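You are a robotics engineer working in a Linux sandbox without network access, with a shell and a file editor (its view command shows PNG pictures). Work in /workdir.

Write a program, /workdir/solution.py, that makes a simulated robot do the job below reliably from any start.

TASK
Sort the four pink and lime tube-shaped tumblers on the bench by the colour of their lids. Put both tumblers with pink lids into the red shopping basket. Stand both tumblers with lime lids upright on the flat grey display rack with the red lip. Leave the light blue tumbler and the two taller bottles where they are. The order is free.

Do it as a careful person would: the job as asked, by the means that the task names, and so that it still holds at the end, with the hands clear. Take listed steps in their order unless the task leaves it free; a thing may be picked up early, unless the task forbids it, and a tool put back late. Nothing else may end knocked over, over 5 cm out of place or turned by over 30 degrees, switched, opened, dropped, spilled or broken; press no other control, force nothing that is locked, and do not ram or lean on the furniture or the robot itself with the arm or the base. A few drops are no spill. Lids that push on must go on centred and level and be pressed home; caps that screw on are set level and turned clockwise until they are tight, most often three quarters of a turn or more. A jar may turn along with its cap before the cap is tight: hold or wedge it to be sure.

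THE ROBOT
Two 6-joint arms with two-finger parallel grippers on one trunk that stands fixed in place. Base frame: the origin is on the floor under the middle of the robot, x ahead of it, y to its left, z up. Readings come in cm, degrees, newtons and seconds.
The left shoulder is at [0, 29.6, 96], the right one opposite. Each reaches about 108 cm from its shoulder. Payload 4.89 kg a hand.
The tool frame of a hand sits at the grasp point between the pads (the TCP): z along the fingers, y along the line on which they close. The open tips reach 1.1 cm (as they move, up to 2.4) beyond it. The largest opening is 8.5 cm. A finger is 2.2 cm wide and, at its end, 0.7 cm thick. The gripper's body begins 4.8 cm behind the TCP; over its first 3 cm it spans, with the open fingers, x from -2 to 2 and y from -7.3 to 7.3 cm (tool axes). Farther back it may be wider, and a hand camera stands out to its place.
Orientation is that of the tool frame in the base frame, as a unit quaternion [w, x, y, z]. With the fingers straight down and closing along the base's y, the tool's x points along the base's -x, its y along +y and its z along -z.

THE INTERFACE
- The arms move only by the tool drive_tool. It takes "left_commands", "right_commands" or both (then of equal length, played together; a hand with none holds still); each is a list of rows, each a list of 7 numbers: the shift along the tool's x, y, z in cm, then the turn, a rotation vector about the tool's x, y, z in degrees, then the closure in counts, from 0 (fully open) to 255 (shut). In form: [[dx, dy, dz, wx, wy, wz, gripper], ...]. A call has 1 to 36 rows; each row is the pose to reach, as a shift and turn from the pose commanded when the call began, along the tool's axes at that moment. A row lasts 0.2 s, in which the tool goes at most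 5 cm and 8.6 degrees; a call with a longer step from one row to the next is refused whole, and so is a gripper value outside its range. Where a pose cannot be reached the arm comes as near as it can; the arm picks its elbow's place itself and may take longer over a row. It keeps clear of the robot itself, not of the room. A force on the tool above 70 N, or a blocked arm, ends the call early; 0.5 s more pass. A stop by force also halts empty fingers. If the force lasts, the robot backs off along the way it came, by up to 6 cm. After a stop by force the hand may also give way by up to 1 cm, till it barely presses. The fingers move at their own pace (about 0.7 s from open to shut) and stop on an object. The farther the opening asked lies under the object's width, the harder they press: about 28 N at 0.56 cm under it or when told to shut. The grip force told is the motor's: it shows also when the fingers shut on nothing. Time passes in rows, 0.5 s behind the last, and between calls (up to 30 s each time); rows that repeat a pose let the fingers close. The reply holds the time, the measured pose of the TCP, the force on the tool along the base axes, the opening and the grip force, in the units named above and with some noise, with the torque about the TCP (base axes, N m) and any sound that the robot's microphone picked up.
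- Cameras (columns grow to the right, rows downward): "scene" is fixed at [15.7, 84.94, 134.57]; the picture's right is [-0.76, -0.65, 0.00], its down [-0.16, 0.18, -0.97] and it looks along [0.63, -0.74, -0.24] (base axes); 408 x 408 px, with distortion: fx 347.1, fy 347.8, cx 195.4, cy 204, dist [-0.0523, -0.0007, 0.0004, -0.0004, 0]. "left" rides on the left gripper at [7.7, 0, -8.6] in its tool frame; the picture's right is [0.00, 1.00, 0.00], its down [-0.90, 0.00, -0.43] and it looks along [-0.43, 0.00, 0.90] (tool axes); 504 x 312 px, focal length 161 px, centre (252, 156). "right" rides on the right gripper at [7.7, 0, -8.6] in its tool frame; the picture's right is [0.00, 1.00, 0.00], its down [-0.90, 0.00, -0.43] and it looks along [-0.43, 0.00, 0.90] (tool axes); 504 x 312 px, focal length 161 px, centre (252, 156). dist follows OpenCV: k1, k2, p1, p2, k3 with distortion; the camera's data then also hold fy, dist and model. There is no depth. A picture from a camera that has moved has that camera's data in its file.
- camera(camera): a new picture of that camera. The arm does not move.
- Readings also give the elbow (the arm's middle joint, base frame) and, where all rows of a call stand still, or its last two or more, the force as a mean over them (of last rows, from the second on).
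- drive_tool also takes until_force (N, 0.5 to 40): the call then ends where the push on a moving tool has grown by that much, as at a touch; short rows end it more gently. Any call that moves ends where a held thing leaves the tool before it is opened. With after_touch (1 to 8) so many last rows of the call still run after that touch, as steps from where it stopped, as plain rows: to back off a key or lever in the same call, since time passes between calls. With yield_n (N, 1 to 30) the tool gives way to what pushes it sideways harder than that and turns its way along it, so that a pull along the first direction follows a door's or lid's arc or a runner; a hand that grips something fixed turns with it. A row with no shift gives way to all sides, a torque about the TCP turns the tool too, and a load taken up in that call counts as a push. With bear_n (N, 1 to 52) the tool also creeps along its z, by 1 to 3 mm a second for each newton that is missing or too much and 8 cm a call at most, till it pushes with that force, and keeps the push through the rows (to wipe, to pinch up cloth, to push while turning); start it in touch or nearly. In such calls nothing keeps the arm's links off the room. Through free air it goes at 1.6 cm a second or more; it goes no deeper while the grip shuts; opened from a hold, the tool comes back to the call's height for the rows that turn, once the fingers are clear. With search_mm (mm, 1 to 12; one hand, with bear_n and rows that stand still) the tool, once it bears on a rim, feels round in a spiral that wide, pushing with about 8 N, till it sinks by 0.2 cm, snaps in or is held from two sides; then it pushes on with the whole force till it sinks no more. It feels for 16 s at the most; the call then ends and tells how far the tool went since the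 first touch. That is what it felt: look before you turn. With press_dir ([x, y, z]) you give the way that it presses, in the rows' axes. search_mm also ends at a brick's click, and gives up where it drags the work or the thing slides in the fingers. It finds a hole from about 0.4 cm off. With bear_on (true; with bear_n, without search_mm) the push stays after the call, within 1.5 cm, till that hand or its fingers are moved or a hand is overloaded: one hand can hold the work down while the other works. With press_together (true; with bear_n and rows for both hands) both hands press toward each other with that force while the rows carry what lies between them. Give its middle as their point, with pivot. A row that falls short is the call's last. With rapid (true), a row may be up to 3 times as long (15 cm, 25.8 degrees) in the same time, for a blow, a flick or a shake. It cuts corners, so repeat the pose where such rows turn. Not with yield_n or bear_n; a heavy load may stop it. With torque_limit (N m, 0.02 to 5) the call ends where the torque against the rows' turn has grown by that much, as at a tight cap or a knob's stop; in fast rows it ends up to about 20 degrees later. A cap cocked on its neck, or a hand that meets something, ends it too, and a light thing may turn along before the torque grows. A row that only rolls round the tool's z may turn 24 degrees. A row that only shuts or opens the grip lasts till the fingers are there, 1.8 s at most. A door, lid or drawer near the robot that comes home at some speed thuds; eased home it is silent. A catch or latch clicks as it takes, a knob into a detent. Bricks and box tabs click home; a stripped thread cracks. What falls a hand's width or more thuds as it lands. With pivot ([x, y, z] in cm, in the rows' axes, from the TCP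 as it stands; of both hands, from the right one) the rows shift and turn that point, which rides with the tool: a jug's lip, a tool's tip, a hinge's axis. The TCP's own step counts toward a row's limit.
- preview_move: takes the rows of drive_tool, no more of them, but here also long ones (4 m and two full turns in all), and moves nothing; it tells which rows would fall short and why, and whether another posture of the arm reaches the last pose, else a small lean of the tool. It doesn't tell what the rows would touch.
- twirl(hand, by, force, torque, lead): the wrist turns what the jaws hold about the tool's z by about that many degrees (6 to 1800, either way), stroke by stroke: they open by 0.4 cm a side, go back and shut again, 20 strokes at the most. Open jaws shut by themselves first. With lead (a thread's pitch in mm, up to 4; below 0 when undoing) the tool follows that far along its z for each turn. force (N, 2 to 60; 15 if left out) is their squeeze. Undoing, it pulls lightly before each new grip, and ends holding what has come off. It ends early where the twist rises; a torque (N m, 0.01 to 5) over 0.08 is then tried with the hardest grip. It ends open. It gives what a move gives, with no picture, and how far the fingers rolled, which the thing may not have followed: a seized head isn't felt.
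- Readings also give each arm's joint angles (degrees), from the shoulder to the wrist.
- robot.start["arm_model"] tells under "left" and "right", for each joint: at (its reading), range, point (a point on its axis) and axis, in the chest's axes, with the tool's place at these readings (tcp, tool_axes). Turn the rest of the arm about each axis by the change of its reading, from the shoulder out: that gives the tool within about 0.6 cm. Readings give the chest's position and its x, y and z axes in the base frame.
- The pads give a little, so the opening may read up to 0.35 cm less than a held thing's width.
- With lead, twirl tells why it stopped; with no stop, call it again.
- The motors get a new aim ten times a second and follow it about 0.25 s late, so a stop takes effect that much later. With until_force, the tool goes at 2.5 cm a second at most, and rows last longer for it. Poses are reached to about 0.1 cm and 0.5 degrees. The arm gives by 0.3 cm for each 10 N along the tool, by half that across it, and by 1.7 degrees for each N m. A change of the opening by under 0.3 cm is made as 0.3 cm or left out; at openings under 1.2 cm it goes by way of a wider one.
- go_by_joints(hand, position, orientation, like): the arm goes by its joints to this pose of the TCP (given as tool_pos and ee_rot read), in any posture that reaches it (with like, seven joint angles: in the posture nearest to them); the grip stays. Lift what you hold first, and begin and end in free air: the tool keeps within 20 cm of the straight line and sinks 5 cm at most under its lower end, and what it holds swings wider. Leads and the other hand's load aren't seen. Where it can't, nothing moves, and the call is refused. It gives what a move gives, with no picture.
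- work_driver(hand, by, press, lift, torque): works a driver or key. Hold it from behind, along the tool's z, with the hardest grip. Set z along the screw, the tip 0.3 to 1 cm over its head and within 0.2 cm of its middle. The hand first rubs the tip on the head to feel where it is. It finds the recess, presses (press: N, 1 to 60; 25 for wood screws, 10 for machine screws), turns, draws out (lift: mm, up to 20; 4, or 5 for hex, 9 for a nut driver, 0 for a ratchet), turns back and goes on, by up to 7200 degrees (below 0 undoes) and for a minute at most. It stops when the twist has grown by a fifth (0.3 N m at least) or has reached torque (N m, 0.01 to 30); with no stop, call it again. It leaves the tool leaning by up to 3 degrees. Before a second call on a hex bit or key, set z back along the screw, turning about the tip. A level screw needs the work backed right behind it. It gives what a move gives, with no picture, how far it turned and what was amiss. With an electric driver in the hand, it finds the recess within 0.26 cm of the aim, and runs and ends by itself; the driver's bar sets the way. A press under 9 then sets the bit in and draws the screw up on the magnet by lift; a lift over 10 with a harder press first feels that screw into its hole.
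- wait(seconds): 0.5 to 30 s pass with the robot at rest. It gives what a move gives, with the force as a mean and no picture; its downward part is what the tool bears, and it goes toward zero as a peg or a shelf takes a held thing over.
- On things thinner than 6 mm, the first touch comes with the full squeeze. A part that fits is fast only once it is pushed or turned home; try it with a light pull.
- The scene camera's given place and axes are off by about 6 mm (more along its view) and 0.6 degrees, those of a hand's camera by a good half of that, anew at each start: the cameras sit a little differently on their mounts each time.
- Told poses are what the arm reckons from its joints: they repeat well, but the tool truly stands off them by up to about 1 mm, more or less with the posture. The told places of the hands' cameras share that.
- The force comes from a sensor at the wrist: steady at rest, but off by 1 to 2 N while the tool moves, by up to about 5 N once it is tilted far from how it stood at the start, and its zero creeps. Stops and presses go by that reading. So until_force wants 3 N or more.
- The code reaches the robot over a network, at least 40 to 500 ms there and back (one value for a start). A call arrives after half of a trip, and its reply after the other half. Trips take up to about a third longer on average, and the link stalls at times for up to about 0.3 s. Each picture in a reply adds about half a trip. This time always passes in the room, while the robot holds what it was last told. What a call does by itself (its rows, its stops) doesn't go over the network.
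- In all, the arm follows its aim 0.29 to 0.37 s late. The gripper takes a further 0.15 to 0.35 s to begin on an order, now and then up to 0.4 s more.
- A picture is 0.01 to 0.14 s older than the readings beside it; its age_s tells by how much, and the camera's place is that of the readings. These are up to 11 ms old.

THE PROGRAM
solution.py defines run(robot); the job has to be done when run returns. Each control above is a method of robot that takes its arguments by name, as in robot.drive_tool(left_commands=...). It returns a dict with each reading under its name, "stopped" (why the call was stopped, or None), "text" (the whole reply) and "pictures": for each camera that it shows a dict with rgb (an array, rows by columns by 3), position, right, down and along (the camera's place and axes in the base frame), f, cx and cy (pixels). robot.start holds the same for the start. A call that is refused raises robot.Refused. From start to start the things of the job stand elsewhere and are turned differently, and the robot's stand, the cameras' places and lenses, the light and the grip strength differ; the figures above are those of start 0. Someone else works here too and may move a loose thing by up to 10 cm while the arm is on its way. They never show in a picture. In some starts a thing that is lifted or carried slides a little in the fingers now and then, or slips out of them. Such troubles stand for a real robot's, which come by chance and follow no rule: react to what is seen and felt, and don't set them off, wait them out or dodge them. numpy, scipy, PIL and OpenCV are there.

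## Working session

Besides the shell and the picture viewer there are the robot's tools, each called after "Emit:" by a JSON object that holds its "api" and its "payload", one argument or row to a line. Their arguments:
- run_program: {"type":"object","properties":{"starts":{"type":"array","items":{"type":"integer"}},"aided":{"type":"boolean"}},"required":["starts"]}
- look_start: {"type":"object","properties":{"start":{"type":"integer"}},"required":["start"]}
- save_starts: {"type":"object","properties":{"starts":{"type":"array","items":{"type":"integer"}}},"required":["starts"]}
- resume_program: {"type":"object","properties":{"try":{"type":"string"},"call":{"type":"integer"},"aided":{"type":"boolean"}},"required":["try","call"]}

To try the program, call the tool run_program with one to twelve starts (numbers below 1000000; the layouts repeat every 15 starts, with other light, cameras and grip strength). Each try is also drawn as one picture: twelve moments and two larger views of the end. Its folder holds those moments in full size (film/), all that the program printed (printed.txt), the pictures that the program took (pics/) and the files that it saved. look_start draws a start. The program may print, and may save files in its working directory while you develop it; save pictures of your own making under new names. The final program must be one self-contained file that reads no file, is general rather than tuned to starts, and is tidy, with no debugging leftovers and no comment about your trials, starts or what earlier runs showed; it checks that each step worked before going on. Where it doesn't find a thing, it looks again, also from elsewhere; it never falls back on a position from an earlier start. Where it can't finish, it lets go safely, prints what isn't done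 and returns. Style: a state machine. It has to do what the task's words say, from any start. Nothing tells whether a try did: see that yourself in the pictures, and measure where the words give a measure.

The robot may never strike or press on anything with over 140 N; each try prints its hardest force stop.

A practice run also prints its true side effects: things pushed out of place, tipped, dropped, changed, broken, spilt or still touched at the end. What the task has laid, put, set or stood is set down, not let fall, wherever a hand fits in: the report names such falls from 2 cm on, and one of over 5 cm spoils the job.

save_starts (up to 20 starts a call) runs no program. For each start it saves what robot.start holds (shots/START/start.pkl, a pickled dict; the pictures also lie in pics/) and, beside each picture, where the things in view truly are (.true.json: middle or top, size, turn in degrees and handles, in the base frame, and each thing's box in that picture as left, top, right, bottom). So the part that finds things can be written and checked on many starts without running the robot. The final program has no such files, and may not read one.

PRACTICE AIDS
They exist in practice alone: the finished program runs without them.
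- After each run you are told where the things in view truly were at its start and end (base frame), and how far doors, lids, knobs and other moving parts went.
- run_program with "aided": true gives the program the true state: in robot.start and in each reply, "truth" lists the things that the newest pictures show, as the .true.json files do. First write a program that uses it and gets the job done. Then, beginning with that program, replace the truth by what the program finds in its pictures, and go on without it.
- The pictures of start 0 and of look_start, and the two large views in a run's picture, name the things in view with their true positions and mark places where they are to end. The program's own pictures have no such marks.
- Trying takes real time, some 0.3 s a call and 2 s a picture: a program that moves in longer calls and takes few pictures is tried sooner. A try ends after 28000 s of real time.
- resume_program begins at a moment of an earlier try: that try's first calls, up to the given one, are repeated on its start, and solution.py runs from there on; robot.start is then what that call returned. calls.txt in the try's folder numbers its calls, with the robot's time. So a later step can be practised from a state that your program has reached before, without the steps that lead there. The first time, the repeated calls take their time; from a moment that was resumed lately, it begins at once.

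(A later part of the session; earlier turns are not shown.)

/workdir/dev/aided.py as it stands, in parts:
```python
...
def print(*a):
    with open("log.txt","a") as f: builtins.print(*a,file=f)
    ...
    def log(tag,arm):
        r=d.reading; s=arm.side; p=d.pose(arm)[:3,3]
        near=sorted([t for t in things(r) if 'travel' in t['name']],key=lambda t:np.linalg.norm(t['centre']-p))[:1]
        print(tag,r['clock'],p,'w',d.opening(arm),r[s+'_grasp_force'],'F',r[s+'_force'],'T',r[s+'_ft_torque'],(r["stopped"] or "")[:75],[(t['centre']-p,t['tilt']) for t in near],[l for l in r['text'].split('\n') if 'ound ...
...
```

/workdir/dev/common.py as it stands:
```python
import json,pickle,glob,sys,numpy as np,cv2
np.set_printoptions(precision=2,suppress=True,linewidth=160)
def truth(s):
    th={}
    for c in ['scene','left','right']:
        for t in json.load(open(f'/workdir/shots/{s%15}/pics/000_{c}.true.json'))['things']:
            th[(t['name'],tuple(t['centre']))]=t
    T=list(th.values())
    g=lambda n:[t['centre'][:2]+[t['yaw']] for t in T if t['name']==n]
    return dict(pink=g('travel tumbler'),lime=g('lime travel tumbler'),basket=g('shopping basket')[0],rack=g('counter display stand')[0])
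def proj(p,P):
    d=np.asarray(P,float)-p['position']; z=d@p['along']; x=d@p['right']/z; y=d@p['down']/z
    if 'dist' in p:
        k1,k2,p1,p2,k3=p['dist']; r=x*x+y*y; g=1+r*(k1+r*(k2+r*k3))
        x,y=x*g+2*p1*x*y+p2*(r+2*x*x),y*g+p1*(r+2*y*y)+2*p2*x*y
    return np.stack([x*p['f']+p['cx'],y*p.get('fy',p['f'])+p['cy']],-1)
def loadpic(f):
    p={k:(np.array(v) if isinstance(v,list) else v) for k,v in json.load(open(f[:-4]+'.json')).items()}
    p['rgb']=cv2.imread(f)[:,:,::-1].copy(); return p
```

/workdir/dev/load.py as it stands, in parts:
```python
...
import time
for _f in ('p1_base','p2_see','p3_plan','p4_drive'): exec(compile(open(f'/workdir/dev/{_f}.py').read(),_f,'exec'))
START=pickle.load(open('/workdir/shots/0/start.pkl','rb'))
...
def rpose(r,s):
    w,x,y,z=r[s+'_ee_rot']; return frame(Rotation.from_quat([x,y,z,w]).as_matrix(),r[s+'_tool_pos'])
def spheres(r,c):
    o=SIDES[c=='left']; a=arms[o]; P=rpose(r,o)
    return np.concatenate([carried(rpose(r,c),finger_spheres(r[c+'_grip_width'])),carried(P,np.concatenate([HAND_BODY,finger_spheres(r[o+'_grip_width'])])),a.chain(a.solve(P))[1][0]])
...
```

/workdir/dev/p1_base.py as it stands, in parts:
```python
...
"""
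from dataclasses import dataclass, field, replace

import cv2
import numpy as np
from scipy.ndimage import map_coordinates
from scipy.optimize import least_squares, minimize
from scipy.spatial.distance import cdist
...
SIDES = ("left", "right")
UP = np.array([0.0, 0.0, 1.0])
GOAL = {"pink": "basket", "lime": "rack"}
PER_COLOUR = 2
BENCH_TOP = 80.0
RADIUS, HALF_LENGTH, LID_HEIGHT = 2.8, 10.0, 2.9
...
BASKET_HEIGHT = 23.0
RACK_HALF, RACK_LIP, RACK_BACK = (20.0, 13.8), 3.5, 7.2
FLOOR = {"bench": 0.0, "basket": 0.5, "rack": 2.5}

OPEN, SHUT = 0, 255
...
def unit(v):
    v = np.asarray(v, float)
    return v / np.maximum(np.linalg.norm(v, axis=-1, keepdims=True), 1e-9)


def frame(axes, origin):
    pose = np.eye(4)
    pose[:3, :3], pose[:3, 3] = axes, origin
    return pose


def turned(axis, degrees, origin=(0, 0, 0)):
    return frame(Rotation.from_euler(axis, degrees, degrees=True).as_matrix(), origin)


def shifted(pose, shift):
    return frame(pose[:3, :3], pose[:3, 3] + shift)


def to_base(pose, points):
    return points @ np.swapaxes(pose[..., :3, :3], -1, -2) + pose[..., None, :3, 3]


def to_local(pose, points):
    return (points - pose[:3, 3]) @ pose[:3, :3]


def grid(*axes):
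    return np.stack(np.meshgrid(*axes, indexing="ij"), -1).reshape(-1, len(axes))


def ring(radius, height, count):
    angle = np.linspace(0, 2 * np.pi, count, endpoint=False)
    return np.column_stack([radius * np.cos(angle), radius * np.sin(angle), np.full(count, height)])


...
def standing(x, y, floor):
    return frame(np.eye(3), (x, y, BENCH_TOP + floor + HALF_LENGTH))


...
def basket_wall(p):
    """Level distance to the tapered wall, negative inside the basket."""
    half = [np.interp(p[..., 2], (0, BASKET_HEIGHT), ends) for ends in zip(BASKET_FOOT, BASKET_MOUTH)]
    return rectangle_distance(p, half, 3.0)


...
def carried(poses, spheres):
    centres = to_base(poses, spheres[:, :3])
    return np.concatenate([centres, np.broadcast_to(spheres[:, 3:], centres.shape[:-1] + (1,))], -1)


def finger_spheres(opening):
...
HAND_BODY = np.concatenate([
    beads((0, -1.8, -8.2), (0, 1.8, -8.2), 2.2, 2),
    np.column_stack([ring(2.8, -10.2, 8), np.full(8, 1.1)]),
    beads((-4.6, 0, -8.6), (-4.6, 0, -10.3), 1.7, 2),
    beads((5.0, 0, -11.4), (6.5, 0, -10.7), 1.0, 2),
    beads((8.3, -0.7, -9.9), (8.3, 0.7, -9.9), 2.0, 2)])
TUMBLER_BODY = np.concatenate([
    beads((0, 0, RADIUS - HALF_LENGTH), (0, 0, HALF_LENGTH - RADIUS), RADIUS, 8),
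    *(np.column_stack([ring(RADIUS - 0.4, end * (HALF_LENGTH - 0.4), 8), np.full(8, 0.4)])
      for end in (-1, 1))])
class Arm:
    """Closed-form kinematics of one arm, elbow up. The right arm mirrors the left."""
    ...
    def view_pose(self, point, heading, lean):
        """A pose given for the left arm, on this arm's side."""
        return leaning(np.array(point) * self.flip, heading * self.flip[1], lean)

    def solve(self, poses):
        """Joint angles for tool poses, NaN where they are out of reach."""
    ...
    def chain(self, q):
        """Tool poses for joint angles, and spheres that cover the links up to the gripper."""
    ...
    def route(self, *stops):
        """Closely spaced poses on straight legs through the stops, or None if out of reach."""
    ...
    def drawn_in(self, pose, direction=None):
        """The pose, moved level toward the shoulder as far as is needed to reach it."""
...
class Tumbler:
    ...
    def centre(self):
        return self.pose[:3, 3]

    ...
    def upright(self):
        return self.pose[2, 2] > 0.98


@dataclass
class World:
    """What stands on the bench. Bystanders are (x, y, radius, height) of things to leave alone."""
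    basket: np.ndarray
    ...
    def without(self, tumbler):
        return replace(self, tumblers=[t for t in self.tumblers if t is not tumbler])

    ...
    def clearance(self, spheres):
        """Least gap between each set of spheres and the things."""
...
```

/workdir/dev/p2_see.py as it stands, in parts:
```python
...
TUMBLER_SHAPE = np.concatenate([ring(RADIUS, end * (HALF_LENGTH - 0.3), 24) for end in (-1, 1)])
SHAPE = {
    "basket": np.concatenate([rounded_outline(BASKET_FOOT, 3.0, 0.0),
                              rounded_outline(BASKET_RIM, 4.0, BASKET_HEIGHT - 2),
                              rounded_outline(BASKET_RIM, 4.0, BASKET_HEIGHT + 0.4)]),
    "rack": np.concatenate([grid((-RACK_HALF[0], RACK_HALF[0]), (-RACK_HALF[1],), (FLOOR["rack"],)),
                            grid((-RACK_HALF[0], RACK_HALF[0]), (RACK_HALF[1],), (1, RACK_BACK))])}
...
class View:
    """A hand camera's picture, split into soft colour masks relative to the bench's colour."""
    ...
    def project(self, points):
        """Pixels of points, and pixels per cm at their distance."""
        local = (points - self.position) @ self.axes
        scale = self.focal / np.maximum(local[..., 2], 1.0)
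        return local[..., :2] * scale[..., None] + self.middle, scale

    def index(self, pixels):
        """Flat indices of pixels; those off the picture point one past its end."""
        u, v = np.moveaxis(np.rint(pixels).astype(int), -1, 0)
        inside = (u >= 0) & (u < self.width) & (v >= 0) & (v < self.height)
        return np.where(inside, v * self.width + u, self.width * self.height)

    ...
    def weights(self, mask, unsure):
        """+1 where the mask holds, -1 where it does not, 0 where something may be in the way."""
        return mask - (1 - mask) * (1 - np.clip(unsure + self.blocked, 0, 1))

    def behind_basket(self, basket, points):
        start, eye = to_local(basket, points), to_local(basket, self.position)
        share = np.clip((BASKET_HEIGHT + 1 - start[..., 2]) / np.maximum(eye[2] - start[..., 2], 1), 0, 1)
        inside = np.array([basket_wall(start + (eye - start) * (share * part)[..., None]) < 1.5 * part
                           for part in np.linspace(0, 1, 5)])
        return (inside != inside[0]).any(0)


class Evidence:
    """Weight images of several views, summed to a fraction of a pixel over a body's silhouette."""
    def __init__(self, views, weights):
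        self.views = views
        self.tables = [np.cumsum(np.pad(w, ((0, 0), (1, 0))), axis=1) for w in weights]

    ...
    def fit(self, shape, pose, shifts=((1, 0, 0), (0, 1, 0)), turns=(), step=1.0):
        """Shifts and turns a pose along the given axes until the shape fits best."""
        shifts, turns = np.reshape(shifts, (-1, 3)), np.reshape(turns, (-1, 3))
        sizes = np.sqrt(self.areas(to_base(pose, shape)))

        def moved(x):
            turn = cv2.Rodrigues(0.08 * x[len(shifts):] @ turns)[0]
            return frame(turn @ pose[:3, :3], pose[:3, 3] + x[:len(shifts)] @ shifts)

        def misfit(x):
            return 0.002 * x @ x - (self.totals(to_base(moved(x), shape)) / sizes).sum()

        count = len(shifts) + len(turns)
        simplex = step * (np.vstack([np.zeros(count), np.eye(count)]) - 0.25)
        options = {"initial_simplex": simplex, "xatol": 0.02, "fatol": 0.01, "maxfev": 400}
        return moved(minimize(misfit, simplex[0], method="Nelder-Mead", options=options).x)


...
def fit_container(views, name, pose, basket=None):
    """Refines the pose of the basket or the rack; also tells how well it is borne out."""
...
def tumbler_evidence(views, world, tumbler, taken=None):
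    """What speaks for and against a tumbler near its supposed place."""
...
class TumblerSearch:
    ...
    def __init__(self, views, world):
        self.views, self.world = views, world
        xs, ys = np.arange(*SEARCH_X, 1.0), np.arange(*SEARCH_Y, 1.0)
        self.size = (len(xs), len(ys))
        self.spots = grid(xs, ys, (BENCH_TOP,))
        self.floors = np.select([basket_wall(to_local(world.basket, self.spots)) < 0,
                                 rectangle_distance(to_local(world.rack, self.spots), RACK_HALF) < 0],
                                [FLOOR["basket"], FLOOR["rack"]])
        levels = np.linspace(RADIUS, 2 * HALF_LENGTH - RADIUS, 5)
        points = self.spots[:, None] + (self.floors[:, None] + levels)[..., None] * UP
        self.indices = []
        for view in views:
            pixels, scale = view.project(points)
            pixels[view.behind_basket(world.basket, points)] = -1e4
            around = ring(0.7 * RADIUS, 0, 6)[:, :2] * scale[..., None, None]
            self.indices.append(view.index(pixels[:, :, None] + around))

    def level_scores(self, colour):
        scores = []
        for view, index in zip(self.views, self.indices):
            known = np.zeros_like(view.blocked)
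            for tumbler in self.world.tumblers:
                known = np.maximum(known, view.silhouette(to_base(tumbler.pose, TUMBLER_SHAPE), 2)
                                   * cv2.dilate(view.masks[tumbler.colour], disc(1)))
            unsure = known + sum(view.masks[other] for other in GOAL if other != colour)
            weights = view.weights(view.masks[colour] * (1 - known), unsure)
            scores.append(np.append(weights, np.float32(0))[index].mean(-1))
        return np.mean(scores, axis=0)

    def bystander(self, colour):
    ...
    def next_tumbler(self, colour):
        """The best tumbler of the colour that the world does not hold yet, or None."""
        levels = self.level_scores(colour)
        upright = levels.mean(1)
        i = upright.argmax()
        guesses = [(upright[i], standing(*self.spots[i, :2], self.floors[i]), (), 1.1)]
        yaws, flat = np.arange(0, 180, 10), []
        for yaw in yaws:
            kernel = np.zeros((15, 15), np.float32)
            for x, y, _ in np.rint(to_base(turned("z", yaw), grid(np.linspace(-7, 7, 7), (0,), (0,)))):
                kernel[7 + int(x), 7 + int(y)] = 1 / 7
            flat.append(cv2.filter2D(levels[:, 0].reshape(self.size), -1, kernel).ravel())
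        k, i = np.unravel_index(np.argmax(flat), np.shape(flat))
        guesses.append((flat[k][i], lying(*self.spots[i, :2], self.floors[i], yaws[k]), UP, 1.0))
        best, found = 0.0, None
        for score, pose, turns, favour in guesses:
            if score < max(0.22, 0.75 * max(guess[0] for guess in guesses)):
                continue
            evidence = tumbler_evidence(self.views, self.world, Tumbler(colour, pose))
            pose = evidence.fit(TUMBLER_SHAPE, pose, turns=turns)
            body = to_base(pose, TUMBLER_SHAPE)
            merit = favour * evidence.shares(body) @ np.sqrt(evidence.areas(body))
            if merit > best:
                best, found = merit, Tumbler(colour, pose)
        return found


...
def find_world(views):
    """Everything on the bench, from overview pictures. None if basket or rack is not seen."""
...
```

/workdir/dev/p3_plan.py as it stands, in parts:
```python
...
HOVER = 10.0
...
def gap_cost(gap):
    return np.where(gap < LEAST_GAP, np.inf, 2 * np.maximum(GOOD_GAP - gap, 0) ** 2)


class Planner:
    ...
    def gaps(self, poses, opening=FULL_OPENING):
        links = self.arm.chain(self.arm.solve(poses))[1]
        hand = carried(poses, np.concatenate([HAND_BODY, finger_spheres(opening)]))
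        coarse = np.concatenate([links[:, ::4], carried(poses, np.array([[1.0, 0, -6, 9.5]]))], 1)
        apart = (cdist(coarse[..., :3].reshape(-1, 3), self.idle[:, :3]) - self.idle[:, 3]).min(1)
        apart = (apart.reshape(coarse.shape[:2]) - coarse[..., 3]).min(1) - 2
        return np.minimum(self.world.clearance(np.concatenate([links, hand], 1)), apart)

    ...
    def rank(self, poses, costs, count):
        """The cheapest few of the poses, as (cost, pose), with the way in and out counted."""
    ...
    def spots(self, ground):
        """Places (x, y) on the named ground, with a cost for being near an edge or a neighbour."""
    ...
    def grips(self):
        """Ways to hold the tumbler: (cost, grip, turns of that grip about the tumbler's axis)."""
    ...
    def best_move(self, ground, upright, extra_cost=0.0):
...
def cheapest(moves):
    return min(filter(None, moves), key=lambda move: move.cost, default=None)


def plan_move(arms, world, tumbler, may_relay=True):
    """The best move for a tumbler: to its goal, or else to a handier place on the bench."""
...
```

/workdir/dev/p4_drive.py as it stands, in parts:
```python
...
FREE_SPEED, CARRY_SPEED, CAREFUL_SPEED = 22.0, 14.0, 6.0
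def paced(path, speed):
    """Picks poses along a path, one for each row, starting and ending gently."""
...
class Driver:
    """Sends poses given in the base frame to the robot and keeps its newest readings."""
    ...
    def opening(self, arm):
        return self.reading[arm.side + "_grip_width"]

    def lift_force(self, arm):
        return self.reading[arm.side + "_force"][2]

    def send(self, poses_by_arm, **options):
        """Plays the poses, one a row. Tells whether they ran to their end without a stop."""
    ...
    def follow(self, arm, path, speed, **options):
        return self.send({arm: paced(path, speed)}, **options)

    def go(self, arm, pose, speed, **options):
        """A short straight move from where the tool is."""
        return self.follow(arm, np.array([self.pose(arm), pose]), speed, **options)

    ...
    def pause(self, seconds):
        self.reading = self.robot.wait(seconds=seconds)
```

```bash
cd /workdir; cat > dev/ed.py <<'EOF'
class Ed:
    def __init__(s,f): s.f='/workdir/dev/'+f+'.py'; s.s=open(s.f).read()
    def rep(s,a,b):
        assert s.s.count(a)==1,(s.s.count(a),a); s.s=s.s.replace(a,b); s.save()
    def span(s,a,b,new):
        i=s.s.index(a); j=s.s.index(b,i) if b else len(s.s); s.s=s.s[:i]+new+s.s[j:]; s.save()
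    def save(s): open(s.f,'w').write(s.s)
EOF
cd dev; python3 - <<'EOF'
from ed import Ed
e=Ed('p2_see')
e.rep('''        levels = np.linspace(RADIUS, 2 * HALF_LENGTH - RADIUS, 5)
        points = self.spots[:, None] + (self.floors[:, None] + levels)[..., None] * UP
''','''        levels = np.array([RADIUS, 7.0, 11.0, 15.0, 18.0, 19.7])
        points = self.spots[:, None] + (self.floors[:, None] + levels)[..., None] * UP
        self.in_wall = abs(basket_wall(to_local(world.basket, points))) < RADIUS - 1.3
''')
e.rep('''            pixels, scale = view.project(points)
            pixels[view.behind_basket(world.basket, points)] = -1e4
            around = ring(0.7 * RADIUS, 0, 6)[:, :2] * scale[..., None, None]
            self.indices.append(view.index(pixels[:, :, None] + around))
''','''            pixels = view.project(points[:, :, None] + ring(0.7 * RADIUS, 0, 6))[0]
            pixels[view.behind_basket(world.basket, points)] = -1
            self.indices.append(view.index(pixels))
''')
e.rep('''        return np.mean(scores, axis=0)
''','''        return np.where(self.in_wall, -1.0, np.sum(scores, axis=0) / 2)
''')
e.rep('''        i = upright.argmax()
        guesses = [(upright[i], standing(*self.spots[i, :2], self.floors[i]), (), 1.1)]
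''','''        guesses = []
        for _ in range(3):
            i = upright.argmax()
            guesses.append((upright[i], standing(*self.spots[i, :2], self.floors[i]), (), 1.1))
            upright[np.linalg.norm(self.spots - self.spots[i], axis=1) < RADIUS] = -1
''')
e.rep("score < max(0.22,","score < max(0.18,")
e.s+='''

def relocate(views, world, tumbler):
    """The tumbler's pose from a close look near its supposed place, or None if it is not there."""
    evidence = tumbler_evidence(views, world, tumbler)
    pose = evidence.fit(TUMBLER_SHAPE, tumbler.pose, turns=() if tumbler.upright else UP)
    return pose if agreement(views, world, tumbler, pose) > 0.55 else None


def agreement(views, world, tumbler, pose):
    """From -1 to 1: how far the visible part of the silhouette has the tumbler's colour. NaN if hidden."""
    evidence = tumbler_evidence(views, world, tumbler)
    body = to_base(pose, TUMBLER_SHAPE)
    visible = Evidence(views, map(abs, evidence.weights)).shares(body).sum()
    return evidence.shares(body).sum() / visible if visible > 0.3 else np.nan


def differs(pose, other, shape, limit):
    return np.linalg.norm(to_base(pose, shape) - to_base(other, shape), axis=1).max() > limit


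def scene_changed(views, world, target):
    """Tells whether anything but the target has left the place that the world has for it."""
    for name in SHAPE:
        pose, share = fit_container(views, name, getattr(world, name), world.basket)
        if differs(pose, getattr(world, name), SHAPE[name], 3.5) and share > 0.5:
            return True
    return any(agreement(views, world, t, t.pose) < 0.1 for t in world.without(target).tumblers)


def seam_contrast(view, pose):
    """Depth of the dark line under the lid, if the lid is at the end that the pose says."""
    eye = to_local(pose, view.position)
    angles = np.arctan2(eye[1], eye[0]) + np.linspace(-0.7, 0.7, 15)
    heights = HALF_LENGTH - LID_HEIGHT + np.arange(-1.4, 1.45, 0.05)
    angle, height = grid(angles, heights).T
    points = to_base(pose, np.column_stack([RADIUS * np.cos(angle), RADIUS * np.sin(angle), height]))
    shade = map_coordinates(view.rgb[..., :2].sum(2), view.project(points)[0].T[::-1], order=1, mode="nearest")
    profile = np.log(shade).reshape(len(angles), -1).mean(0)
    return (np.minimum(profile[:-16], profile[16:]) - profile[8:-8]).max()


def held_pose(views, world, colour, tool, expected):
    """Where the tumbler sits in the fingers, which let it slide and swing between their pads."""
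    evidence = tumbler_evidence(views, world, Tumbler(colour, expected))
    slid = Evidence(views[:1], evidence.weights[:1]).fit(TUMBLER_SHAPE, expected, tool[:3, :3].T, step=0.6)
    swung = evidence.fit(TUMBLER_SHAPE, slid, tool[:3, :3].T, tool[:3, 1])
    shares = [evidence.shares(to_base(pose, TUMBLER_SHAPE)) for pose in (slid, swung)]
    plain = swung[:3, 2] @ slid[:3, 2] < np.cos(np.radians(5)) and shares[1].sum() > shares[0].sum() + 0.15
    return swung if plain and shares[1].min() > 0.4 else slid
'''
e.rep('''        self.views = views
        self.tables = [np.cumsum(np.pad(w, ((0, 0), (1, 0))), axis=1) for w in weights]''','''        self.views, self.weights = views, list(weights)
        self.tables = [np.cumsum(np.pad(w, ((0, 0), (1, 0))), axis=1) for w in self.weights]''')
e=Ed('p1_base')
e.rep("least_squares, minimize","minimize")
e.rep("from dataclasses import dataclass, field, replace\n","from dataclasses import dataclass, field, replace\nfrom enum import Enum, auto\n")
e.rep('''        return self.pose[2, 2] > 0.98
''','''        return self.pose[2, 2] > 0.98

    @property
    def fallen(self):
        return self.pose[2, 2] < 0.7
''')
e.rep('"basket": 0.5, "rack": 2.5','"basket": 0.4, "rack": 2.2')
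EOF
cat > t9.py <<'EOF'
from load import *
np.set_printoptions(precision=2)
E={}
for f in sorted(glob.glob('/workdir/runs/00[56]*/shots.pkl')):
    S=pickle.load(open(f,'rb')); L={}; s=f.split('start')[1][:2]
    for i,(tag,c,p,T,r) in enumerate(S):
        if tag=='survey':
            L[c]=View(p,spheres(r,c))
            if c=='right': w=find_world(list(L.values()))
            continue
        v=View(p,spheres(r,c),L[c].bench_colour)
        if tag=='watch': watch=v; continue
        tool=rpose(r,c); tt=min([t for t in T if 'travel' in t['name']],key=lambda t:np.linalg.norm(t['centre']-tool[:3,3])); tc=np.add(tt['centre'],(0,0,.3))
        if tag=='hover':
            tg=min(w.tumblers,key=lambda t:np.linalg.norm(t.centre-tc)); V=[v,L[SIDES[c=='left']]]
            if scene_changed(V,w,tg): print(s,i,'changed')
            E.setdefault('others',[]).extend([[agreement(V,w,t,t.pose)] for t in w.without(tg).tumblers])
        if tag in('hover','pregrip'):
            P=relocate([v],w,tg)
            if P is None: print(s,i,tag,'lost'); continue
            tg.pose=P; E.setdefault(tag,[]).append([*(P[:2,3]-tc[:2]),agreement([v],w,tg,P)])
        if tag=='carried' and r[c+'_grip_width']>4:
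            V=[v,watch]; P=held_pose(V,w.without(tg),tg.colour,tool,frame(np.eye(3),tc+(.5,0,.8)))
            E.setdefault(tag,[]).append([*(P[:3,3]-tc),np.degrees(np.arccos(min(P[2,2],1)))])
            tg.pose=P
            if scene_changed(V,w,tg): print(s,i,'changed c')
        if tag in('hover','carried'):
            for n in SHAPE:
                P,sh=fit_container(V,n,getattr(w,n),w.basket); E.setdefault(tag+n+c,[]).append([np.linalg.norm(to_base(P,SHAPE[n])-to_base(getattr(w,n),SHAPE[n]),axis=1).max(),sh])
for k,v in E.items(): print(k,np.nanmean(v,0),np.nanstd(v,0),np.nanmin(v,0),np.nanmax(v,0))
EOF
cd ..; python3 dev/t6.py 'runs/00[56]*' | grep -v "^[0-9]* \["; python3 dev/t9.py
```

```text
  BAD 2 8 [ 0.8 -0.2  0.2] [ 1.   0.1 -0.2] [0.2 0.9 0.2 1.3]
b [-0.1 -0.1  0.5] [0.3 0.3 0.6] [0.8 0.6 1.8]
r [-0.3 -0.3 -0.1] [0.5 0.3 0.6] [1.2 0.8 1.5]
t 0.4491449130333741 0.24534314302821392 1.3103328883439493
0.5676023767840478
others [0.85] [0.07] [0.61] [0.97]
hover [-0.16 -0.03  0.97] [0.23 0.23 0.03] [-0.66 -0.46  0.9 ] [0.32 0.54 1.  ]
hoverbasketleft [0.56 0.93] [0.25 0.02] [0.14 0.88] [1.08 0.98]
hoverrackleft [0.81 0.74] [0.39 0.12] [0.19 0.48] [1.57 0.89]
pregrip [-0.09 -0.08  0.9 ] [0.28 0.22 0.09] [-0.79 -0.5   0.58] [0.39 0.53 1.  ]
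carried [-0.08 -0.04 -0.12  0.  ] [0.25 0.19 0.32 0.  ] [-0.55 -0.38 -1.04  0.  ] [0.46 0.33 0.7  0.  ]
carriedbasketleft [0.54 0.93] [0.26 0.03] [0.12 0.83] [1.09 0.98]
carriedrackleft [0.85 0.57] [0.36 0.08] [0.12 0.4 ] [1.61 0.74]
hoverbasketright [0.62 0.95] [0.33 0.02] [0.12 0.91] [1.22 0.99]
hoverrackright [0.6  0.65] [0.24 0.02] [0.27 0.62] [1.15 0.7 ]
carriedbasketright [0.69 0.93] [0.35 0.03] [0.24 0.89] [1.68 0.99]
carriedrackright [0.47 0.66] [0.23 0.02] [0.11 0.63] [1.07 0.69]
```

```bash
cd /workdir/dev; python3 - <<'EOF'
from ed import Ed
e=Ed('p2_see')
e.rep("pose) > 0.55 else None","pose) > 0.35 else None")
e=Ed('p3_plan')
e.span("HOVER = 10.0","def gap_cost",'''HOVER, TRAVEL_HEIGHT = 10.0, BENCH_TOP + 34.0
LEAST_GAP, GOOD_GAP = 0.3, 2.5
RELAY_COST = 5.0


@dataclass
class Move:
    """One pick and place. The grip is the tool's pose in the tumbler's frame."""
    planner: "Planner"
    grip: np.ndarray
    place: np.ndarray
    ground: str
    upright: bool
    cost: float


''')
e.span("    def hover(self","    def rank",'''    def way_out(self, pose):
        """Stops for the open hand: the pose, hovering clear of the tumbler, and at travel height."""
        hover = self.arm.drawn_in(shifted(pose, HOVER * UP), unit(np.cross(pose[:3, 1], UP)))
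        return pose, hover, self.arm.drawn_in(shifted(hover, max(TRAVEL_HEIGHT - hover[2, 3], 0) * UP))

''')
e.rep('''way = self.arm.route(poses[i], self.hover(poses[i]))
                cost = np.inf if way is None else costs[i] + gap_cost(self.gaps(way).min())''','''way = self.arm.route(*self.way_out(poses[i]))
                cost = np.inf if way is None else costs[i] + gap_cost(self.gaps(way).min())''')
e.span("    def carry(self","    def spots",'''    def lift_off(self, start, grip):
        """Stops that raise the held tumbler a little, and away from anything it stands close to."""
        load = carried(np.linalg.inv(grip), TUMBLER_BODY)
        steps = np.concatenate([ring(reach, 0.8, count) for reach, count in ((0, 1), (2, 12), (4, 12))])
        room = []
        for step in steps:
            poses = np.array([shifted(start, step + rise * UP) for rise in (2, 8)])
            room.append(min(GOOD_GAP, self.world.clearance(carried(poses, load)).min(),
                            np.nan_to_num(self.gaps(poses[:1], 2 * RADIUS)[0], nan=-9) + 1))
        step = steps[np.argmax(room - 0.1 * np.linalg.norm(steps, axis=1))]
        return [start, shifted(start, 0.8 * UP)] + [self.arm.drawn_in(shifted(start, step + rise * UP))
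                                                    for rise in (0, 2)]

    def carry(self, start, end, grip):
        """(cost, stops) that take the lifted tumbler up, across and down to just over the end."""
        load = carried(np.linalg.inv(grip), TUMBLER_BODY)
        ends = (start, shifted(end, 3 * UP))
        bottoms = [carried(pose, load)[:, 2].min() - 0.4 - BENCH_TOP for pose in ends]
        best = (np.inf, None)
        for height in (2.8, RACK_LIP + 3, RACK_BACK + 3, 2 * HALF_LENGTH + 3, BASKET_HEIGHT + 4.5):
            tops = [self.arm.drawn_in(shifted(pose, max(height - bottom, 0) * UP))
                    for pose, bottom in zip(ends, bottoms)]
            stops = [start, *tops, ends[1]]
            path = self.arm.route(*stops)
            if path is None or (abs(self.arm.solve(path)[:, 5]) > self.arm.high[5] + 0.03).any():
                continue
            gap = min(self.gaps(path, 2 * RADIUS).min() + 0.5, self.world.clearance(carried(path, load)).min())
            cost = gap_cost(gap) + height / 15 + len(path) / 100
            if cost < best[0]:
                best = (float(cost), stops)
            if gap >= GOOD_GAP:
                break
        return best

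''')
e.rep("if self.tumbler.pose[2, 2] > 0.7:","if not self.tumbler.fallen:")
e.rep("np.hypot(spots[:, 0], 2 * spots[:, 1] - 10) / 10 - 7","np.hypot(spots[:, 0] - 80, spots[:, 1] - 8) / 12")
e.span("    def best_move","def cheapest",'''    def best_move(self, ground, upright, extra_cost):
        """The cheapest way to pick the tumbler up and set it down on the ground, or None."""
        rests, rest_costs = self.rests(ground, upright)
        best = None
        for grip_cost, grip, turns in self.grips():
            picks = self.tumbler.pose @ np.array([turned("z", turn) @ grip for turn in turns])
            picks = self.rank(picks, grip_cost + extra_cost + 3 * abs(picks[:, 2, 1]), 3)
            if not picks or (best and picks[0][0] >= best.cost - 1):
                continue
            places = self.rank(rests @ grip, rest_costs, 4)
            for pick_cost, pick in picks:
                held = np.linalg.inv(self.tumbler.pose) @ pick
                cost, place = self.best_place(self.lift_off(pick, held)[-1], held, places)
                if pick_cost + cost < (best.cost if best else np.inf):
                    best = Move(self, held, place, ground, upright, pick_cost + cost)
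                    if cost < places[0][0] + 3:
                        break
        return best

    def best_place(self, start, grip, places):
        best = (np.inf, None)
        for cost, place in places:
            carry_cost = self.carry(start, place, grip)[0]
            if cost + carry_cost < best[0]:
                best = (cost + carry_cost, place)
            if carry_cost < 3:
                break
        return best

    def onward(self, start, grip, ground, upright):
        """A new move for the tumbler while it is held, or None."""
        rests, costs = self.rests(ground, upright)
        places = self.rank(rests @ grip, costs + np.linalg.norm(rests[:, :2, 3] - start[:2, 3], axis=1) / 20, 6)
        cost, place = self.best_place(start, grip, places)
        return None if place is None else Move(self, grip, place, ground, upright, cost)


''')
e.rep('''    fallen = tumbler.pose[2, 2] <= 0.7
''','')
e.rep("if fallen and goal","if tumbler.fallen and goal")
e.rep("        if fallen:","        if tumbler.fallen:")
e.rep("may_relay=True","may_relay")
e.rep('''        idle = idle_arm.lookout
''','''        self.idle_arm, idle = idle_arm, idle_arm.lookout
''')
e=Ed('p4_drive')
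e.rep('''    def lift_force(self, arm):
        return self.reading[arm.side + "_force"][2]

''','''    def holds(self, arm):
        return abs(self.opening(arm) - 2 * RADIUS) < 0.7

''')
e.rep('''    def set_fingers(self''','''    def travel(self, arm, stops, speed):
        """From where the tool is through the stops."""
        path = arm.route(self.pose(arm), *stops)
        return path is not None and self.follow(arm, path, speed)

    def set_fingers(self''')
e.rep("FREE_SPEED, CARRY_SPEED, CAREFUL_SPEED = 22.0, 14.0, 6.0","FREE_SPEED, CARRY_SPEED, CAREFUL_SPEED, TOUCH_SPEED = 22.0, 14.0, 3.0, 1.2")
EOF
cat > p5_job.py <<'EOF'


# ---------------------------------------------------------------- state machine

MAX_ROUNDS, MAX_RELAYS = 24, 8
OTHER_VIEWS = (((80, 14, 130), -35, 30), ((52, 22, 128), -30, 22), ((76, 46, 132), -8, 36))


class State(Enum):
    SURVEY = auto()
    SEARCH = auto()
    PLAN = auto()
    APPROACH = auto()
    GRIP = auto()
    LIFT = auto()
    CARRY = auto()
    SET_DOWN = auto()
    PUT_BACK = auto()
    LET_GO = auto()
    REPORT = auto()
    DONE = auto()


class Job:
    """Each state is the method of the same name, which returns the next state."""

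    def __init__(self, robot):
        self.robot, self.driver = robot, Driver(robot)
        self.arms = {side: Arm(side, robot.start) for side in SIDES}
        self.bench_colours = {}
        self.world = self.move = None
        self.views, self.close_views = [], []
        self.fallen_poses = []
        self.relay_poses = []
        self.rounds = self.doubts = self.detours = self.lost = 0

    def run(self):
        state = State.SURVEY
        while state is not State.DONE:
            try:
                state = getattr(self, state.name.lower())()
            except self.robot.Refused as refusal:
                print(f"{state.name}: refused: {refusal}")
                state = self.after_refusal(state)

    def after_refusal(self, state):
        self.rounds += 1
        if self.move and state is not State.LET_GO:
            loaded = self.driver.holds(self.arm) and state is not State.PUT_BACK
            return State.PUT_BACK if loaded else State.LET_GO
        return State.SURVEY if self.rounds < MAX_ROUNDS else State.REPORT

    @property
    def planner(self):
        return self.move.planner

    @property
    def arm(self):
        return self.planner.arm

    @property
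    def tumbler(self):
        return self.planner.tumbler

    def look(self, *arms):
        spheres = {}
        for arm in self.arms.values():
            pose = self.driver.pose(arm)
            fingers = carried(pose, finger_spheres(self.driver.opening(arm)))
            body = np.concatenate([carried(pose, HAND_BODY), arm.chain(arm.solve(pose))[1][0]])
            spheres[arm] = fingers, body
        views = []
        for arm in arms:
            picture = self.robot.camera(camera=arm.side)["pictures"][arm.side]
            in_view = [part for other, parts in spheres.items() for part in parts[:1 if other is arm else 2]]
            views.append(View(picture, np.concatenate(in_view), self.bench_colours.get(arm.side)))
            self.bench_colours[arm.side] = views[-1].bench_colour
        return views

    def place_cameras(self, poses):
        paths = {arm: arm.route(self.driver.pose(arm), pose) for arm, pose in zip(self.arms.values(), poses)}
        paths = {arm: paced(path, FREE_SPEED) for arm, path in paths.items() if path is not None}
        if paths:
            self.driver.send(paths)

    def read_views(self):
        """Builds the world from the overview pictures and tells how many tumblers it lacks."""
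        self.world = find_world(self.views)
        if self.world is None:
            return np.inf
        for tumbler in self.world.tumblers:
            known = [pose for pose in self.fallen_poses if np.linalg.norm(pose[:3, 3] - tumbler.centre) < 6]
            if tumbler.fallen and known and known[-1][:3, 2] @ tumbler.pose[:3, 2] < 0:
                tumbler.pose = tumbler.pose @ turned("x", 180)
        return PER_COLOUR * len(GOAL) - len(self.world.tumblers)

    def survey(self):
        self.rounds += 1
        self.move = None
        self.place_cameras([arm.lookout for arm in self.arms.values()])
        self.bench_colours.clear()
        self.views, self.close_views = self.look(*self.arms.values()) + self.close_views, []
        return State.SEARCH if self.read_views() > self.lost else State.PLAN

    def search(self):
        for viewpoint in OTHER_VIEWS:
            self.place_cameras([arm.view_pose(*viewpoint) for arm in self.arms.values()])
            self.views += self.look(*self.arms.values())
            self.lost = self.read_views()
            if not self.lost:
                break
        self.place_cameras([arm.lookout for arm in self.arms.values()])
        return State.PLAN if self.world else State.REPORT

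    def plan(self):
        left = [t for t in self.world.tumblers if not self.world.is_sorted(t)]
        if self.rounds >= MAX_ROUNDS:
            return State.REPORT
        for tumbler in sorted(left, key=lambda t: t.centre[0]):
            relayed = any(np.linalg.norm(pose[:3, 3] - tumbler.centre) < 3 and tumbler.upright
                          for pose in self.relay_poses)
            may_relay = not relayed and len(self.relay_poses) < MAX_RELAYS
            self.move = cheapest([self.move, plan_move(self.arms, self.world, tumbler, may_relay)])
            if self.move and self.move.cost < 1.5:
                break
        return State.APPROACH if self.move else State.REPORT

    def approach(self):
        _, hover, high = self.planner.way_out(self.tumbler.pose @ self.move.grip)
        if not self.driver.travel(self.arm, [high, hover], FREE_SPEED):
            return State.LET_GO
        views = self.look(self.planner.idle_arm, self.arm)
        pose = relocate(views[1:], self.world, self.tumbler)
        if pose is None or differs(pose, self.tumbler.pose, TUMBLER_SHAPE, 2.0):
            print("The tumbler is not where it was seen; looking again.")
            self.close_views = views[1:]
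            return State.LET_GO
        if self.doubts < 2 and scene_changed(views, self.world, self.tumbler):
            print("Something on the bench has moved; looking again.")
            self.doubts += 1
            return State.LET_GO
        if self.tumbler.fallen:
            reverse = pose @ turned("x", 180)
            lid_end = max(pose, reverse, key=lambda option: seam_contrast(views[1], option))
            self.fallen_poses.append(lid_end)
            if lid_end is reverse and (self.move.upright or self.move.ground == "bench"):
                return State.LET_GO
        self.tumbler.pose = pose
        return State.GRIP

    def grip(self):
        self.doubts = self.detours = 0
        if not self.driver.go(self.arm, self.tumbler.pose @ self.move.grip, CAREFUL_SPEED, until_force=6):
            print("The open hand met something; looking again.")
            return State.LET_GO
        pose = relocate(self.look(self.arm), self.world, self.tumbler)
        if pose is None or np.linalg.norm(pose[:3, 3] - self.tumbler.centre) > 1.5:
            print("The tumbler is not between the fingers; looking again.")
            return State.LET_GO
        if self.tumbler.upright and differs(pose, self.tumbler.pose, TUMBLER_SHAPE, 0.5):
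            self.tumbler.pose = pose
            self.driver.go(self.arm, pose @ self.move.grip, CAREFUL_SPEED, until_force=6)
        self.driver.set_fingers(self.arm, SHUT)
        if not self.driver.holds(self.arm):
            print("The fingers did not close on the tumbler; trying again.")
            return State.LET_GO
        return State.LIFT

    def lift(self):
        self.seat = self.seat_in_hand(self.look(self.arm))
        stops = self.planner.lift_off(self.driver.pose(self.arm), self.move.grip)
        if not self.driver.travel(self.arm, stops[1:], CAREFUL_SPEED):
            return self.after_stop()
        return self.check_load() or State.CARRY

    def carry(self):
        stops = self.planner.carry(self.driver.pose(self.arm), self.move.place, self.move.grip)[1]
        if stops is None:
            return self.reroute()
        if not self.driver.travel(self.arm, stops[1:-1], CARRY_SPEED):
            return self.after_stop()
        return self.check_load() or State.SET_DOWN

    def set_down(self):
        if not self.driver.travel(self.arm, [shifted(self.move.place, 3 * UP)], CARRY_SPEED):
            return self.after_stop()
        if not self.touch_down(self.move.place):
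            return self.after_stop()
        if self.move.ground == "bench":
            rest = self.move.place @ np.linalg.inv(self.move.grip)
            self.relay_poses.append(rest)
            self.fallen_poses += [] if self.move.upright else [rest]
        return State.LET_GO

    def put_back(self):
        place = self.tumbler.pose @ self.move.grip
        way_in = self.planner.lift_off(place, self.move.grip)[:0:-1]
        stops = self.planner.carry(self.driver.pose(self.arm), shifted(way_in[0], -3 * UP), self.move.grip)[1]
        if stops is None or not self.driver.travel(self.arm, stops[1:] + way_in, CARRY_SPEED):
            here = self.driver.pose(self.arm)
            place = shifted(here, (place[2, 3] - here[2, 3]) * UP)
        self.touch_down(place)
        return State.LET_GO

    def let_go(self):
        if self.driver.closure[self.arm.side] != OPEN:
            self.driver.set_fingers(self.arm, OPEN)
        self.driver.travel(self.arm, self.planner.way_out(self.driver.pose(self.arm))[1:], CARRY_SPEED)
        return State.SURVEY

    def report(self):
        if self.world is None:
            print("Not done: the basket or the rack was not found.")
            return State.DONE
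        for colour, goal in GOAL.items():
            count = sum(t.colour == colour and self.world.is_sorted(t) for t in self.world.tumblers)
            where = "in the basket" if goal == "basket" else "upright on the rack"
            print(f"{'Done' if count == PER_COLOUR else 'Not done'}: "
                  f"{count} of {PER_COLOUR} {colour} tumblers seen {where}.")
        return State.DONE

    def touch_down(self, place):
        """Lowers the tumbler until it rests. Tells whether it does so at the expected height."""
        for _ in range(2):
            touched = not self.driver.go(self.arm, shifted(place, -3.5 * UP), TOUCH_SPEED, until_force=4)
            if self.driver.pose(self.arm)[2, 3] < place[2, 3] + 0.8 or not self.driver.holds(self.arm):
                return touched
        return self.driver.pose(self.arm)[2, 3] < place[2, 3] + 2.5

    def seat_in_hand(self, views):
        tool = self.driver.pose(self.arm)
        expected = tool @ np.linalg.inv(self.move.grip)
        return np.linalg.inv(tool) @ held_pose(views, self.planner.world, self.tumbler.colour, tool, expected)

    def check_load(self):
        """Checks grip and goal with the tumbler aloft. Returns a state if the plan has to change."""
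        if not self.driver.holds(self.arm):
            return self.after_stop()
        views = self.look(self.arm, self.planner.idle_arm)
        seat = self.seat_in_hand(views)
        changed = differs(seat, self.seat, TUMBLER_SHAPE, 0.8)
        if changed:
            print("The tumbler slid in the fingers.")
            self.seat, self.move.grip = seat, np.linalg.inv(seat)
        for name in SHAPE:
            world = self.planner.world
            pose, share = fit_container(views, name, getattr(world, name), world.basket)
            if differs(pose, getattr(world, name), SHAPE[name], 3.0) and share > 0.35:
                print(f"The {name} has moved.")
                world.move_container(name, pose)
                changed = True
        return self.reroute() if changed else None

    def reroute(self):
        self.detours += 1
        if self.detours <= 5:
            for ground in (self.move.ground, "bench"):
                move = self.planner.onward(self.driver.pose(self.arm), self.move.grip, ground, self.move.upright)
                if move:
                    self.move = move
                    return State.CARRY
        return State.PUT_BACK

    def after_stop(self):
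        self.driver.pause(0.5)
        if self.driver.holds(self.arm):
            return self.check_load() or self.reroute()
        print("The tumbler slipped out of the fingers.")
        return State.LET_GO


def run(robot):
    Job(robot).run()
EOF
python3 - <<'EOF'
from ed import Ed
e=Ed('p1_base')
e.rep('''    def is_sorted(''','''    def move_container(self, name, pose):
        """Puts the basket or the rack, with what it holds, at a new pose."""
        change = pose @ np.linalg.inv(getattr(self, name))
        for tumbler in self.tumblers:
            if self.ground(tumbler.centre) == name:
                tumbler.pose = change @ tumbler.pose
        setattr(self, name, pose)

    def is_sorted(''')
e=Ed('p5_job')
e.rep("self.world = self.move = None","self.world = self.move = self.seat = None")
EOF
cat > debug.py <<'EOF'


import pickle, builtins, time
def print(*a):
    with open("log.txt","a") as f: builtins.print(*a,file=f)
class Spy:
    def __init__(s,r): s.r=r; s.start=r.start; s.Refused=r.Refused; s.shots=[]; s.state=''; s.job=None
    def camera(s,camera):
        r=s.r.camera(camera=camera); t=r.get('truth',[])
        s.shots.append((s.state,camera,r['pictures'][camera],t['things'] if isinstance(t,dict) else t,{k:v for k,v in s.job.driver.reading.items() if k!='pictures'})); return r
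    def wait(s,**k): return s.r.wait(**k)
    def drive_tool(s,**k):
        r=s.r.drive_tool(**k)
        if r['stopped'] and not(s.state=='set_down' and 'as much as' in r['stopped']): print('   STOP',r['stopped'][:110])
        for key in r:
            if 'ound' in key or 'heard' in key: print('   SOUND',key,r[key])
        return r
def make(robot):
    np.set_printoptions(precision=1,suppress=True)
    spy=Spy(robot); job=Job(spy); spy.job=job
    def wrap(n):
        f=getattr(job,n)
        def g():
            spy.state=n; t0=time.process_time(); k=len(spy.shots); nx=f(); r=job.driver.reading; msg=''
            if n in('survey','search') and job.world: msg=' '.join(f"{t.colour[0]}{t.centre}"+('' if t.upright else f"ax{t.pose[:3,2]}") for t in job.world.tumblers)+f" B{job.world.basket[:2,3]} R{job.world.rack[:2,3]}"
            elif n=='plan' and job.move: m=job.move; msg=f"{job.tumbler.colour} {job.arm.side} {job.tumbler.centre} z{(job.tumbler.pose@m.grip)[:3,2]} -> {m.ground} {m.upright} {m.place[:3,3]} z{m.place[:3,2]} c{m.cost:.1f}"
            elif job.move: msg=f"{job.driver.pose(job.arm)[:3,3]} w{job.driver.opening(job.arm)} F{r[job.arm.side+'_force']}"+(f" seat{job.seat[:3,3]}" if n in('lift','carry') else '')+(f" at{job.tumbler.centre}" if n=='approach' else '')
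            print(f"{r['clock']} #{k} {n}>{nx.name} ({time.process_time()-t0:.1f}s) {msg}"); return nx
        setattr(job,n,g)
    for st in State:
        if st is not State.DONE: wrap(st.name.lower())
    return spy,job
def run(robot):
    spy,job=make(robot)
    try: job.run()
    finally: pickle.dump(spy.shots,open('shots.pkl','wb'))
EOF
cat > build.sh <<'EOF'
cd /workdir/dev; cat p1_base.py p2_see.py p3_plan.py p4_drive.py p5_job.py "$@" > ../solution.py; python3 -m py_compile ../solution.py
EOF
sh build.sh debug.py; df -h /workdir | tail -1; du -sh ../runs
```

```text
/dev/vda        252G  1.8G   80G   3% /
374M	../runs
```

Emit:
{"api": "run_program", "payload": {
  "starts": [101,103,108,112]
}}

```text
start 101: the program ran to its end; ended at 202 s after 103 calls; force stops 0; side effects: none; picture: runs/007_start101/film.png
truly, at the start (base frame, cm): travel tumbler middle [79.2, 0.9, 89.7], turned 81.0 degrees; shopping basket middle [92.0, -31.0, 91.5], turned 90.0 degrees; travel tumbler middle [99.9, -4.2, 89.7], turned -159.0 degrees; lime travel tumbler middle [80.7, 28.6, 89.7], turned 99.0 degrees; counter display stand middle [102.0, 23.0, 83.6], turned -90.0 degrees; lime travel tumbler middle [71.8, 11.7, 89.7], turned -93.0 degrees; tumbler lid middle [71.8, 11.7, 98.5], turned -93.0 degrees
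truly, at the end (base frame, cm): travel tumbler middle [91.9, -23.9, 90.1], turned 35.0 degrees; shopping basket middle [92.0, -31.0, 91.5], turned 90.0 degrees; travel tumbler middle [91.8, -39.3, 90.1], turned -170.0 degrees; lime travel tumbler middle [102.8, 24.0, 91.9], turned 99.0 degrees; counter display stand middle [102.0, 23.0, 83.6], turned -90.0 degrees; lime travel tumbler middle [97.5, 11.3, 91.9], turned -92.0 degrees; shopping basket right handle middle [91.9, -14.8, 103.4], turned to 90.0 degrees (shut 90.0, open -12.0); tumbler lid middle [91.9, -23.9, 98.9], turned 35.0 degrees
truly, parts that move: shopping basket right handle turns from 90 (shut) to -12 (open) degrees: 90 at the start, 90 to 90 on the way, 90 at the end; print key slides from 0 (shut) to 2 (open) mm: -0 at the start, -0 to -0 on the way, -0 at the end; shopping basket left handle turns from 90 (shut) to -12 (open) degrees: 90 at the start, 90 to 90 on the way, 90 at the end

start 103: the program ran to its end; ended at 190 s after 105 calls; force stops 0; side effects: none; picture: runs/007_start103/film.png
truly, at the start (base frame, cm): travel tumbler middle [85.0, 0.7, 89.7], turned -171.0 degrees; shopping basket middle [92.0, -31.0, 91.5], turned 90.0 degrees; travel tumbler middle [90.0, -7.0, 89.7], turned 0.0 degrees; lime travel tumbler middle [82.5, 33.4, 89.7], turned -53.0 degrees; counter display stand middle [104.1, 17.5, 83.6], turned -88.0 degrees; lime travel tumbler middle [84.0, 12.3, 89.7], turned -28.0 degrees
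truly, at the end (base frame, cm): travel tumbler middle [91.7, -23.6, 90.1], turned -125.0 degrees; shopping basket middle [92.0, -31.0, 91.5], turned 90.0 degrees; travel tumbler middle [91.6, -36.9, 90.1], turned 35.0 degrees; lime travel tumbler middle [100.2, 23.2, 91.9], turned -58.0 degrees; counter display stand middle [104.1, 17.5, 83.6], turned -88.0 degrees; lime travel tumbler middle [100.6, 8.3, 91.9], turned -28.0 degrees; shopping basket right handle middle [91.9, -14.8, 103.4], turned to 90.0 degrees (shut 90.0, open -12.0); tumbler lid middle [91.7, -23.6, 98.9], turned -125.0 degrees; tumbler lid middle [91.6, -36.9, 98.9], turned 35.0 degrees
truly, parts that move: shopping basket right handle turns from 90 (shut) to -12 (open) degrees: 90 at the start, 90 to 90 on the way, 90 at the end; print key slides from 0 (shut) to 2 (open) mm: -0 at the start, -0 to -0 on the way, -0 at the end; power key slides from 0 (shut) to 2 (open) mm: -0 at the start, -0 to -0 on the way, -0 at the end; shopping basket left handle turns from 90 (shut) to -12 (open) degrees: 90 at the start, 90 to 90 on the way, 90 at the end

start 108: the program ran to its end; ended at 184 s after 109 calls; force stops 0; side effects: none; picture: runs/007_start108/film.png
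truly, at the start (base frame, cm): travel tumbler middle [71.5, -22.2, 89.7], turned 24.0 degrees; shopping basket middle [92.0, -31.0, 91.5], turned 90.0 degrees; travel tumbler middle [90.0, -7.0, 89.7], turned 0.0 degrees; lime travel tumbler middle [78.0, 18.1, 89.7], turned -77.0 degrees; counter display stand middle [99.8, 28.5, 83.6], turned -81.0 degrees; lime travel tumbler middle [64.5, -4.2, 89.7], turned -161.0 degrees; tumbler lid middle [71.5, -22.2, 98.5], turned 24.0 degrees; tumbler lid middle [64.5, -4.2, 98.5], turned -161.0 degrees
truly, at the end (base frame, cm): travel tumbler middle [91.8, -23.7, 90.1], turned 34.0 degrees; shopping basket middle [92.0, -31.0, 91.5], turned 90.0 degrees; travel tumbler middle [91.9, -36.9, 90.1], turned 30.0 degrees; lime travel tumbler middle [99.6, 39.2, 91.9], turned -75.0 degrees; counter display stand middle [99.8, 28.5, 83.6], turned -81.0 degrees; lime travel tumbler middle [97.7, 17.0, 91.9], turned -140.0 degrees; shopping basket right handle middle [91.9, -14.8, 103.4], turned to 90.0 degrees (shut 90.0, open -12.0); tumbler lid middle [91.8, -23.7, 98.9], turned 34.0 degrees
truly, parts that move: shopping basket right handle turns from 90 (shut) to -12 (open) degrees: 90 at the start, 90 to 90 on the way, 90 at the end; print key slides from 0 (shut) to 2 (open) mm: -0 at the start, -0 to -0 on the way, -0 at the end; power key slides from 0 (shut) to 2 (open) mm: -0 at the start, -0 to -0 on the way, -0 at the end; label roll lid turns from 0 (shut) to 105 (open) degrees: -0 at the start, -0 to -0 on the way, -0 at the end; shopping basket left handle turns from 90 (shut) to -12 (open) degrees: 90 at the start, 90 to 90 on the way, 90 at the end

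start 112: the program ran to its end; ended at 185 s after 87 calls; force stops 0; side effects: none; picture: runs/007_start112/film.png
truly, at the start (base frame, cm): travel tumbler middle [83.2, -2.5, 89.7], turned -25.0 degrees; shopping basket middle [90.5, -27.1, 91.5], turned -180.0 degrees; travel tumbler middle [94.3, -4.8, 89.7], turned 8.0 degrees; lime travel tumbler middle [69.3, 22.3, 89.7], turned -112.0 degrees; counter display stand middle [107.0, 23.0, 83.6], turned -90.0 degrees; lime travel tumbler middle [86.8, 9.5, 89.7], turned 117.0 degrees
truly, at the end (base frame, cm): travel tumbler middle [83.4, -26.9, 90.1], turned 15.0 degrees; shopping basket middle [90.5, -27.1, 91.5], turned -180.0 degrees; travel tumbler middle [101.4, -24.6, 90.1], turned 78.0 degrees; lime travel tumbler middle [103.4, 29.0, 91.9], turned -113.0 degrees; counter display stand middle [107.0, 23.0, 83.6], turned -90.0 degrees; lime travel tumbler middle [101.1, 11.9, 91.9], turned 117.0 degrees; shopping basket right handle middle [74.3, -27.2, 103.4], turned to 90.0 degrees (shut 90.0, open -12.0); tumbler lid middle [83.4, -26.9, 98.9], turned 15.0 degrees
truly, parts that move: shopping basket right handle turns from 90 (shut) to -12 (open) degrees: 90 at the start, 90 to 90 on the way, 90 at the end; print key slides from 0 (shut) to 2 (open) mm: -0 at the start, -0 to -0 on the way, -0 at the end; shopping basket left handle turns from 90 (shut) to -12 (open) degrees: 90 at the start, 90 to 90 on the way, 90 at the end
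```

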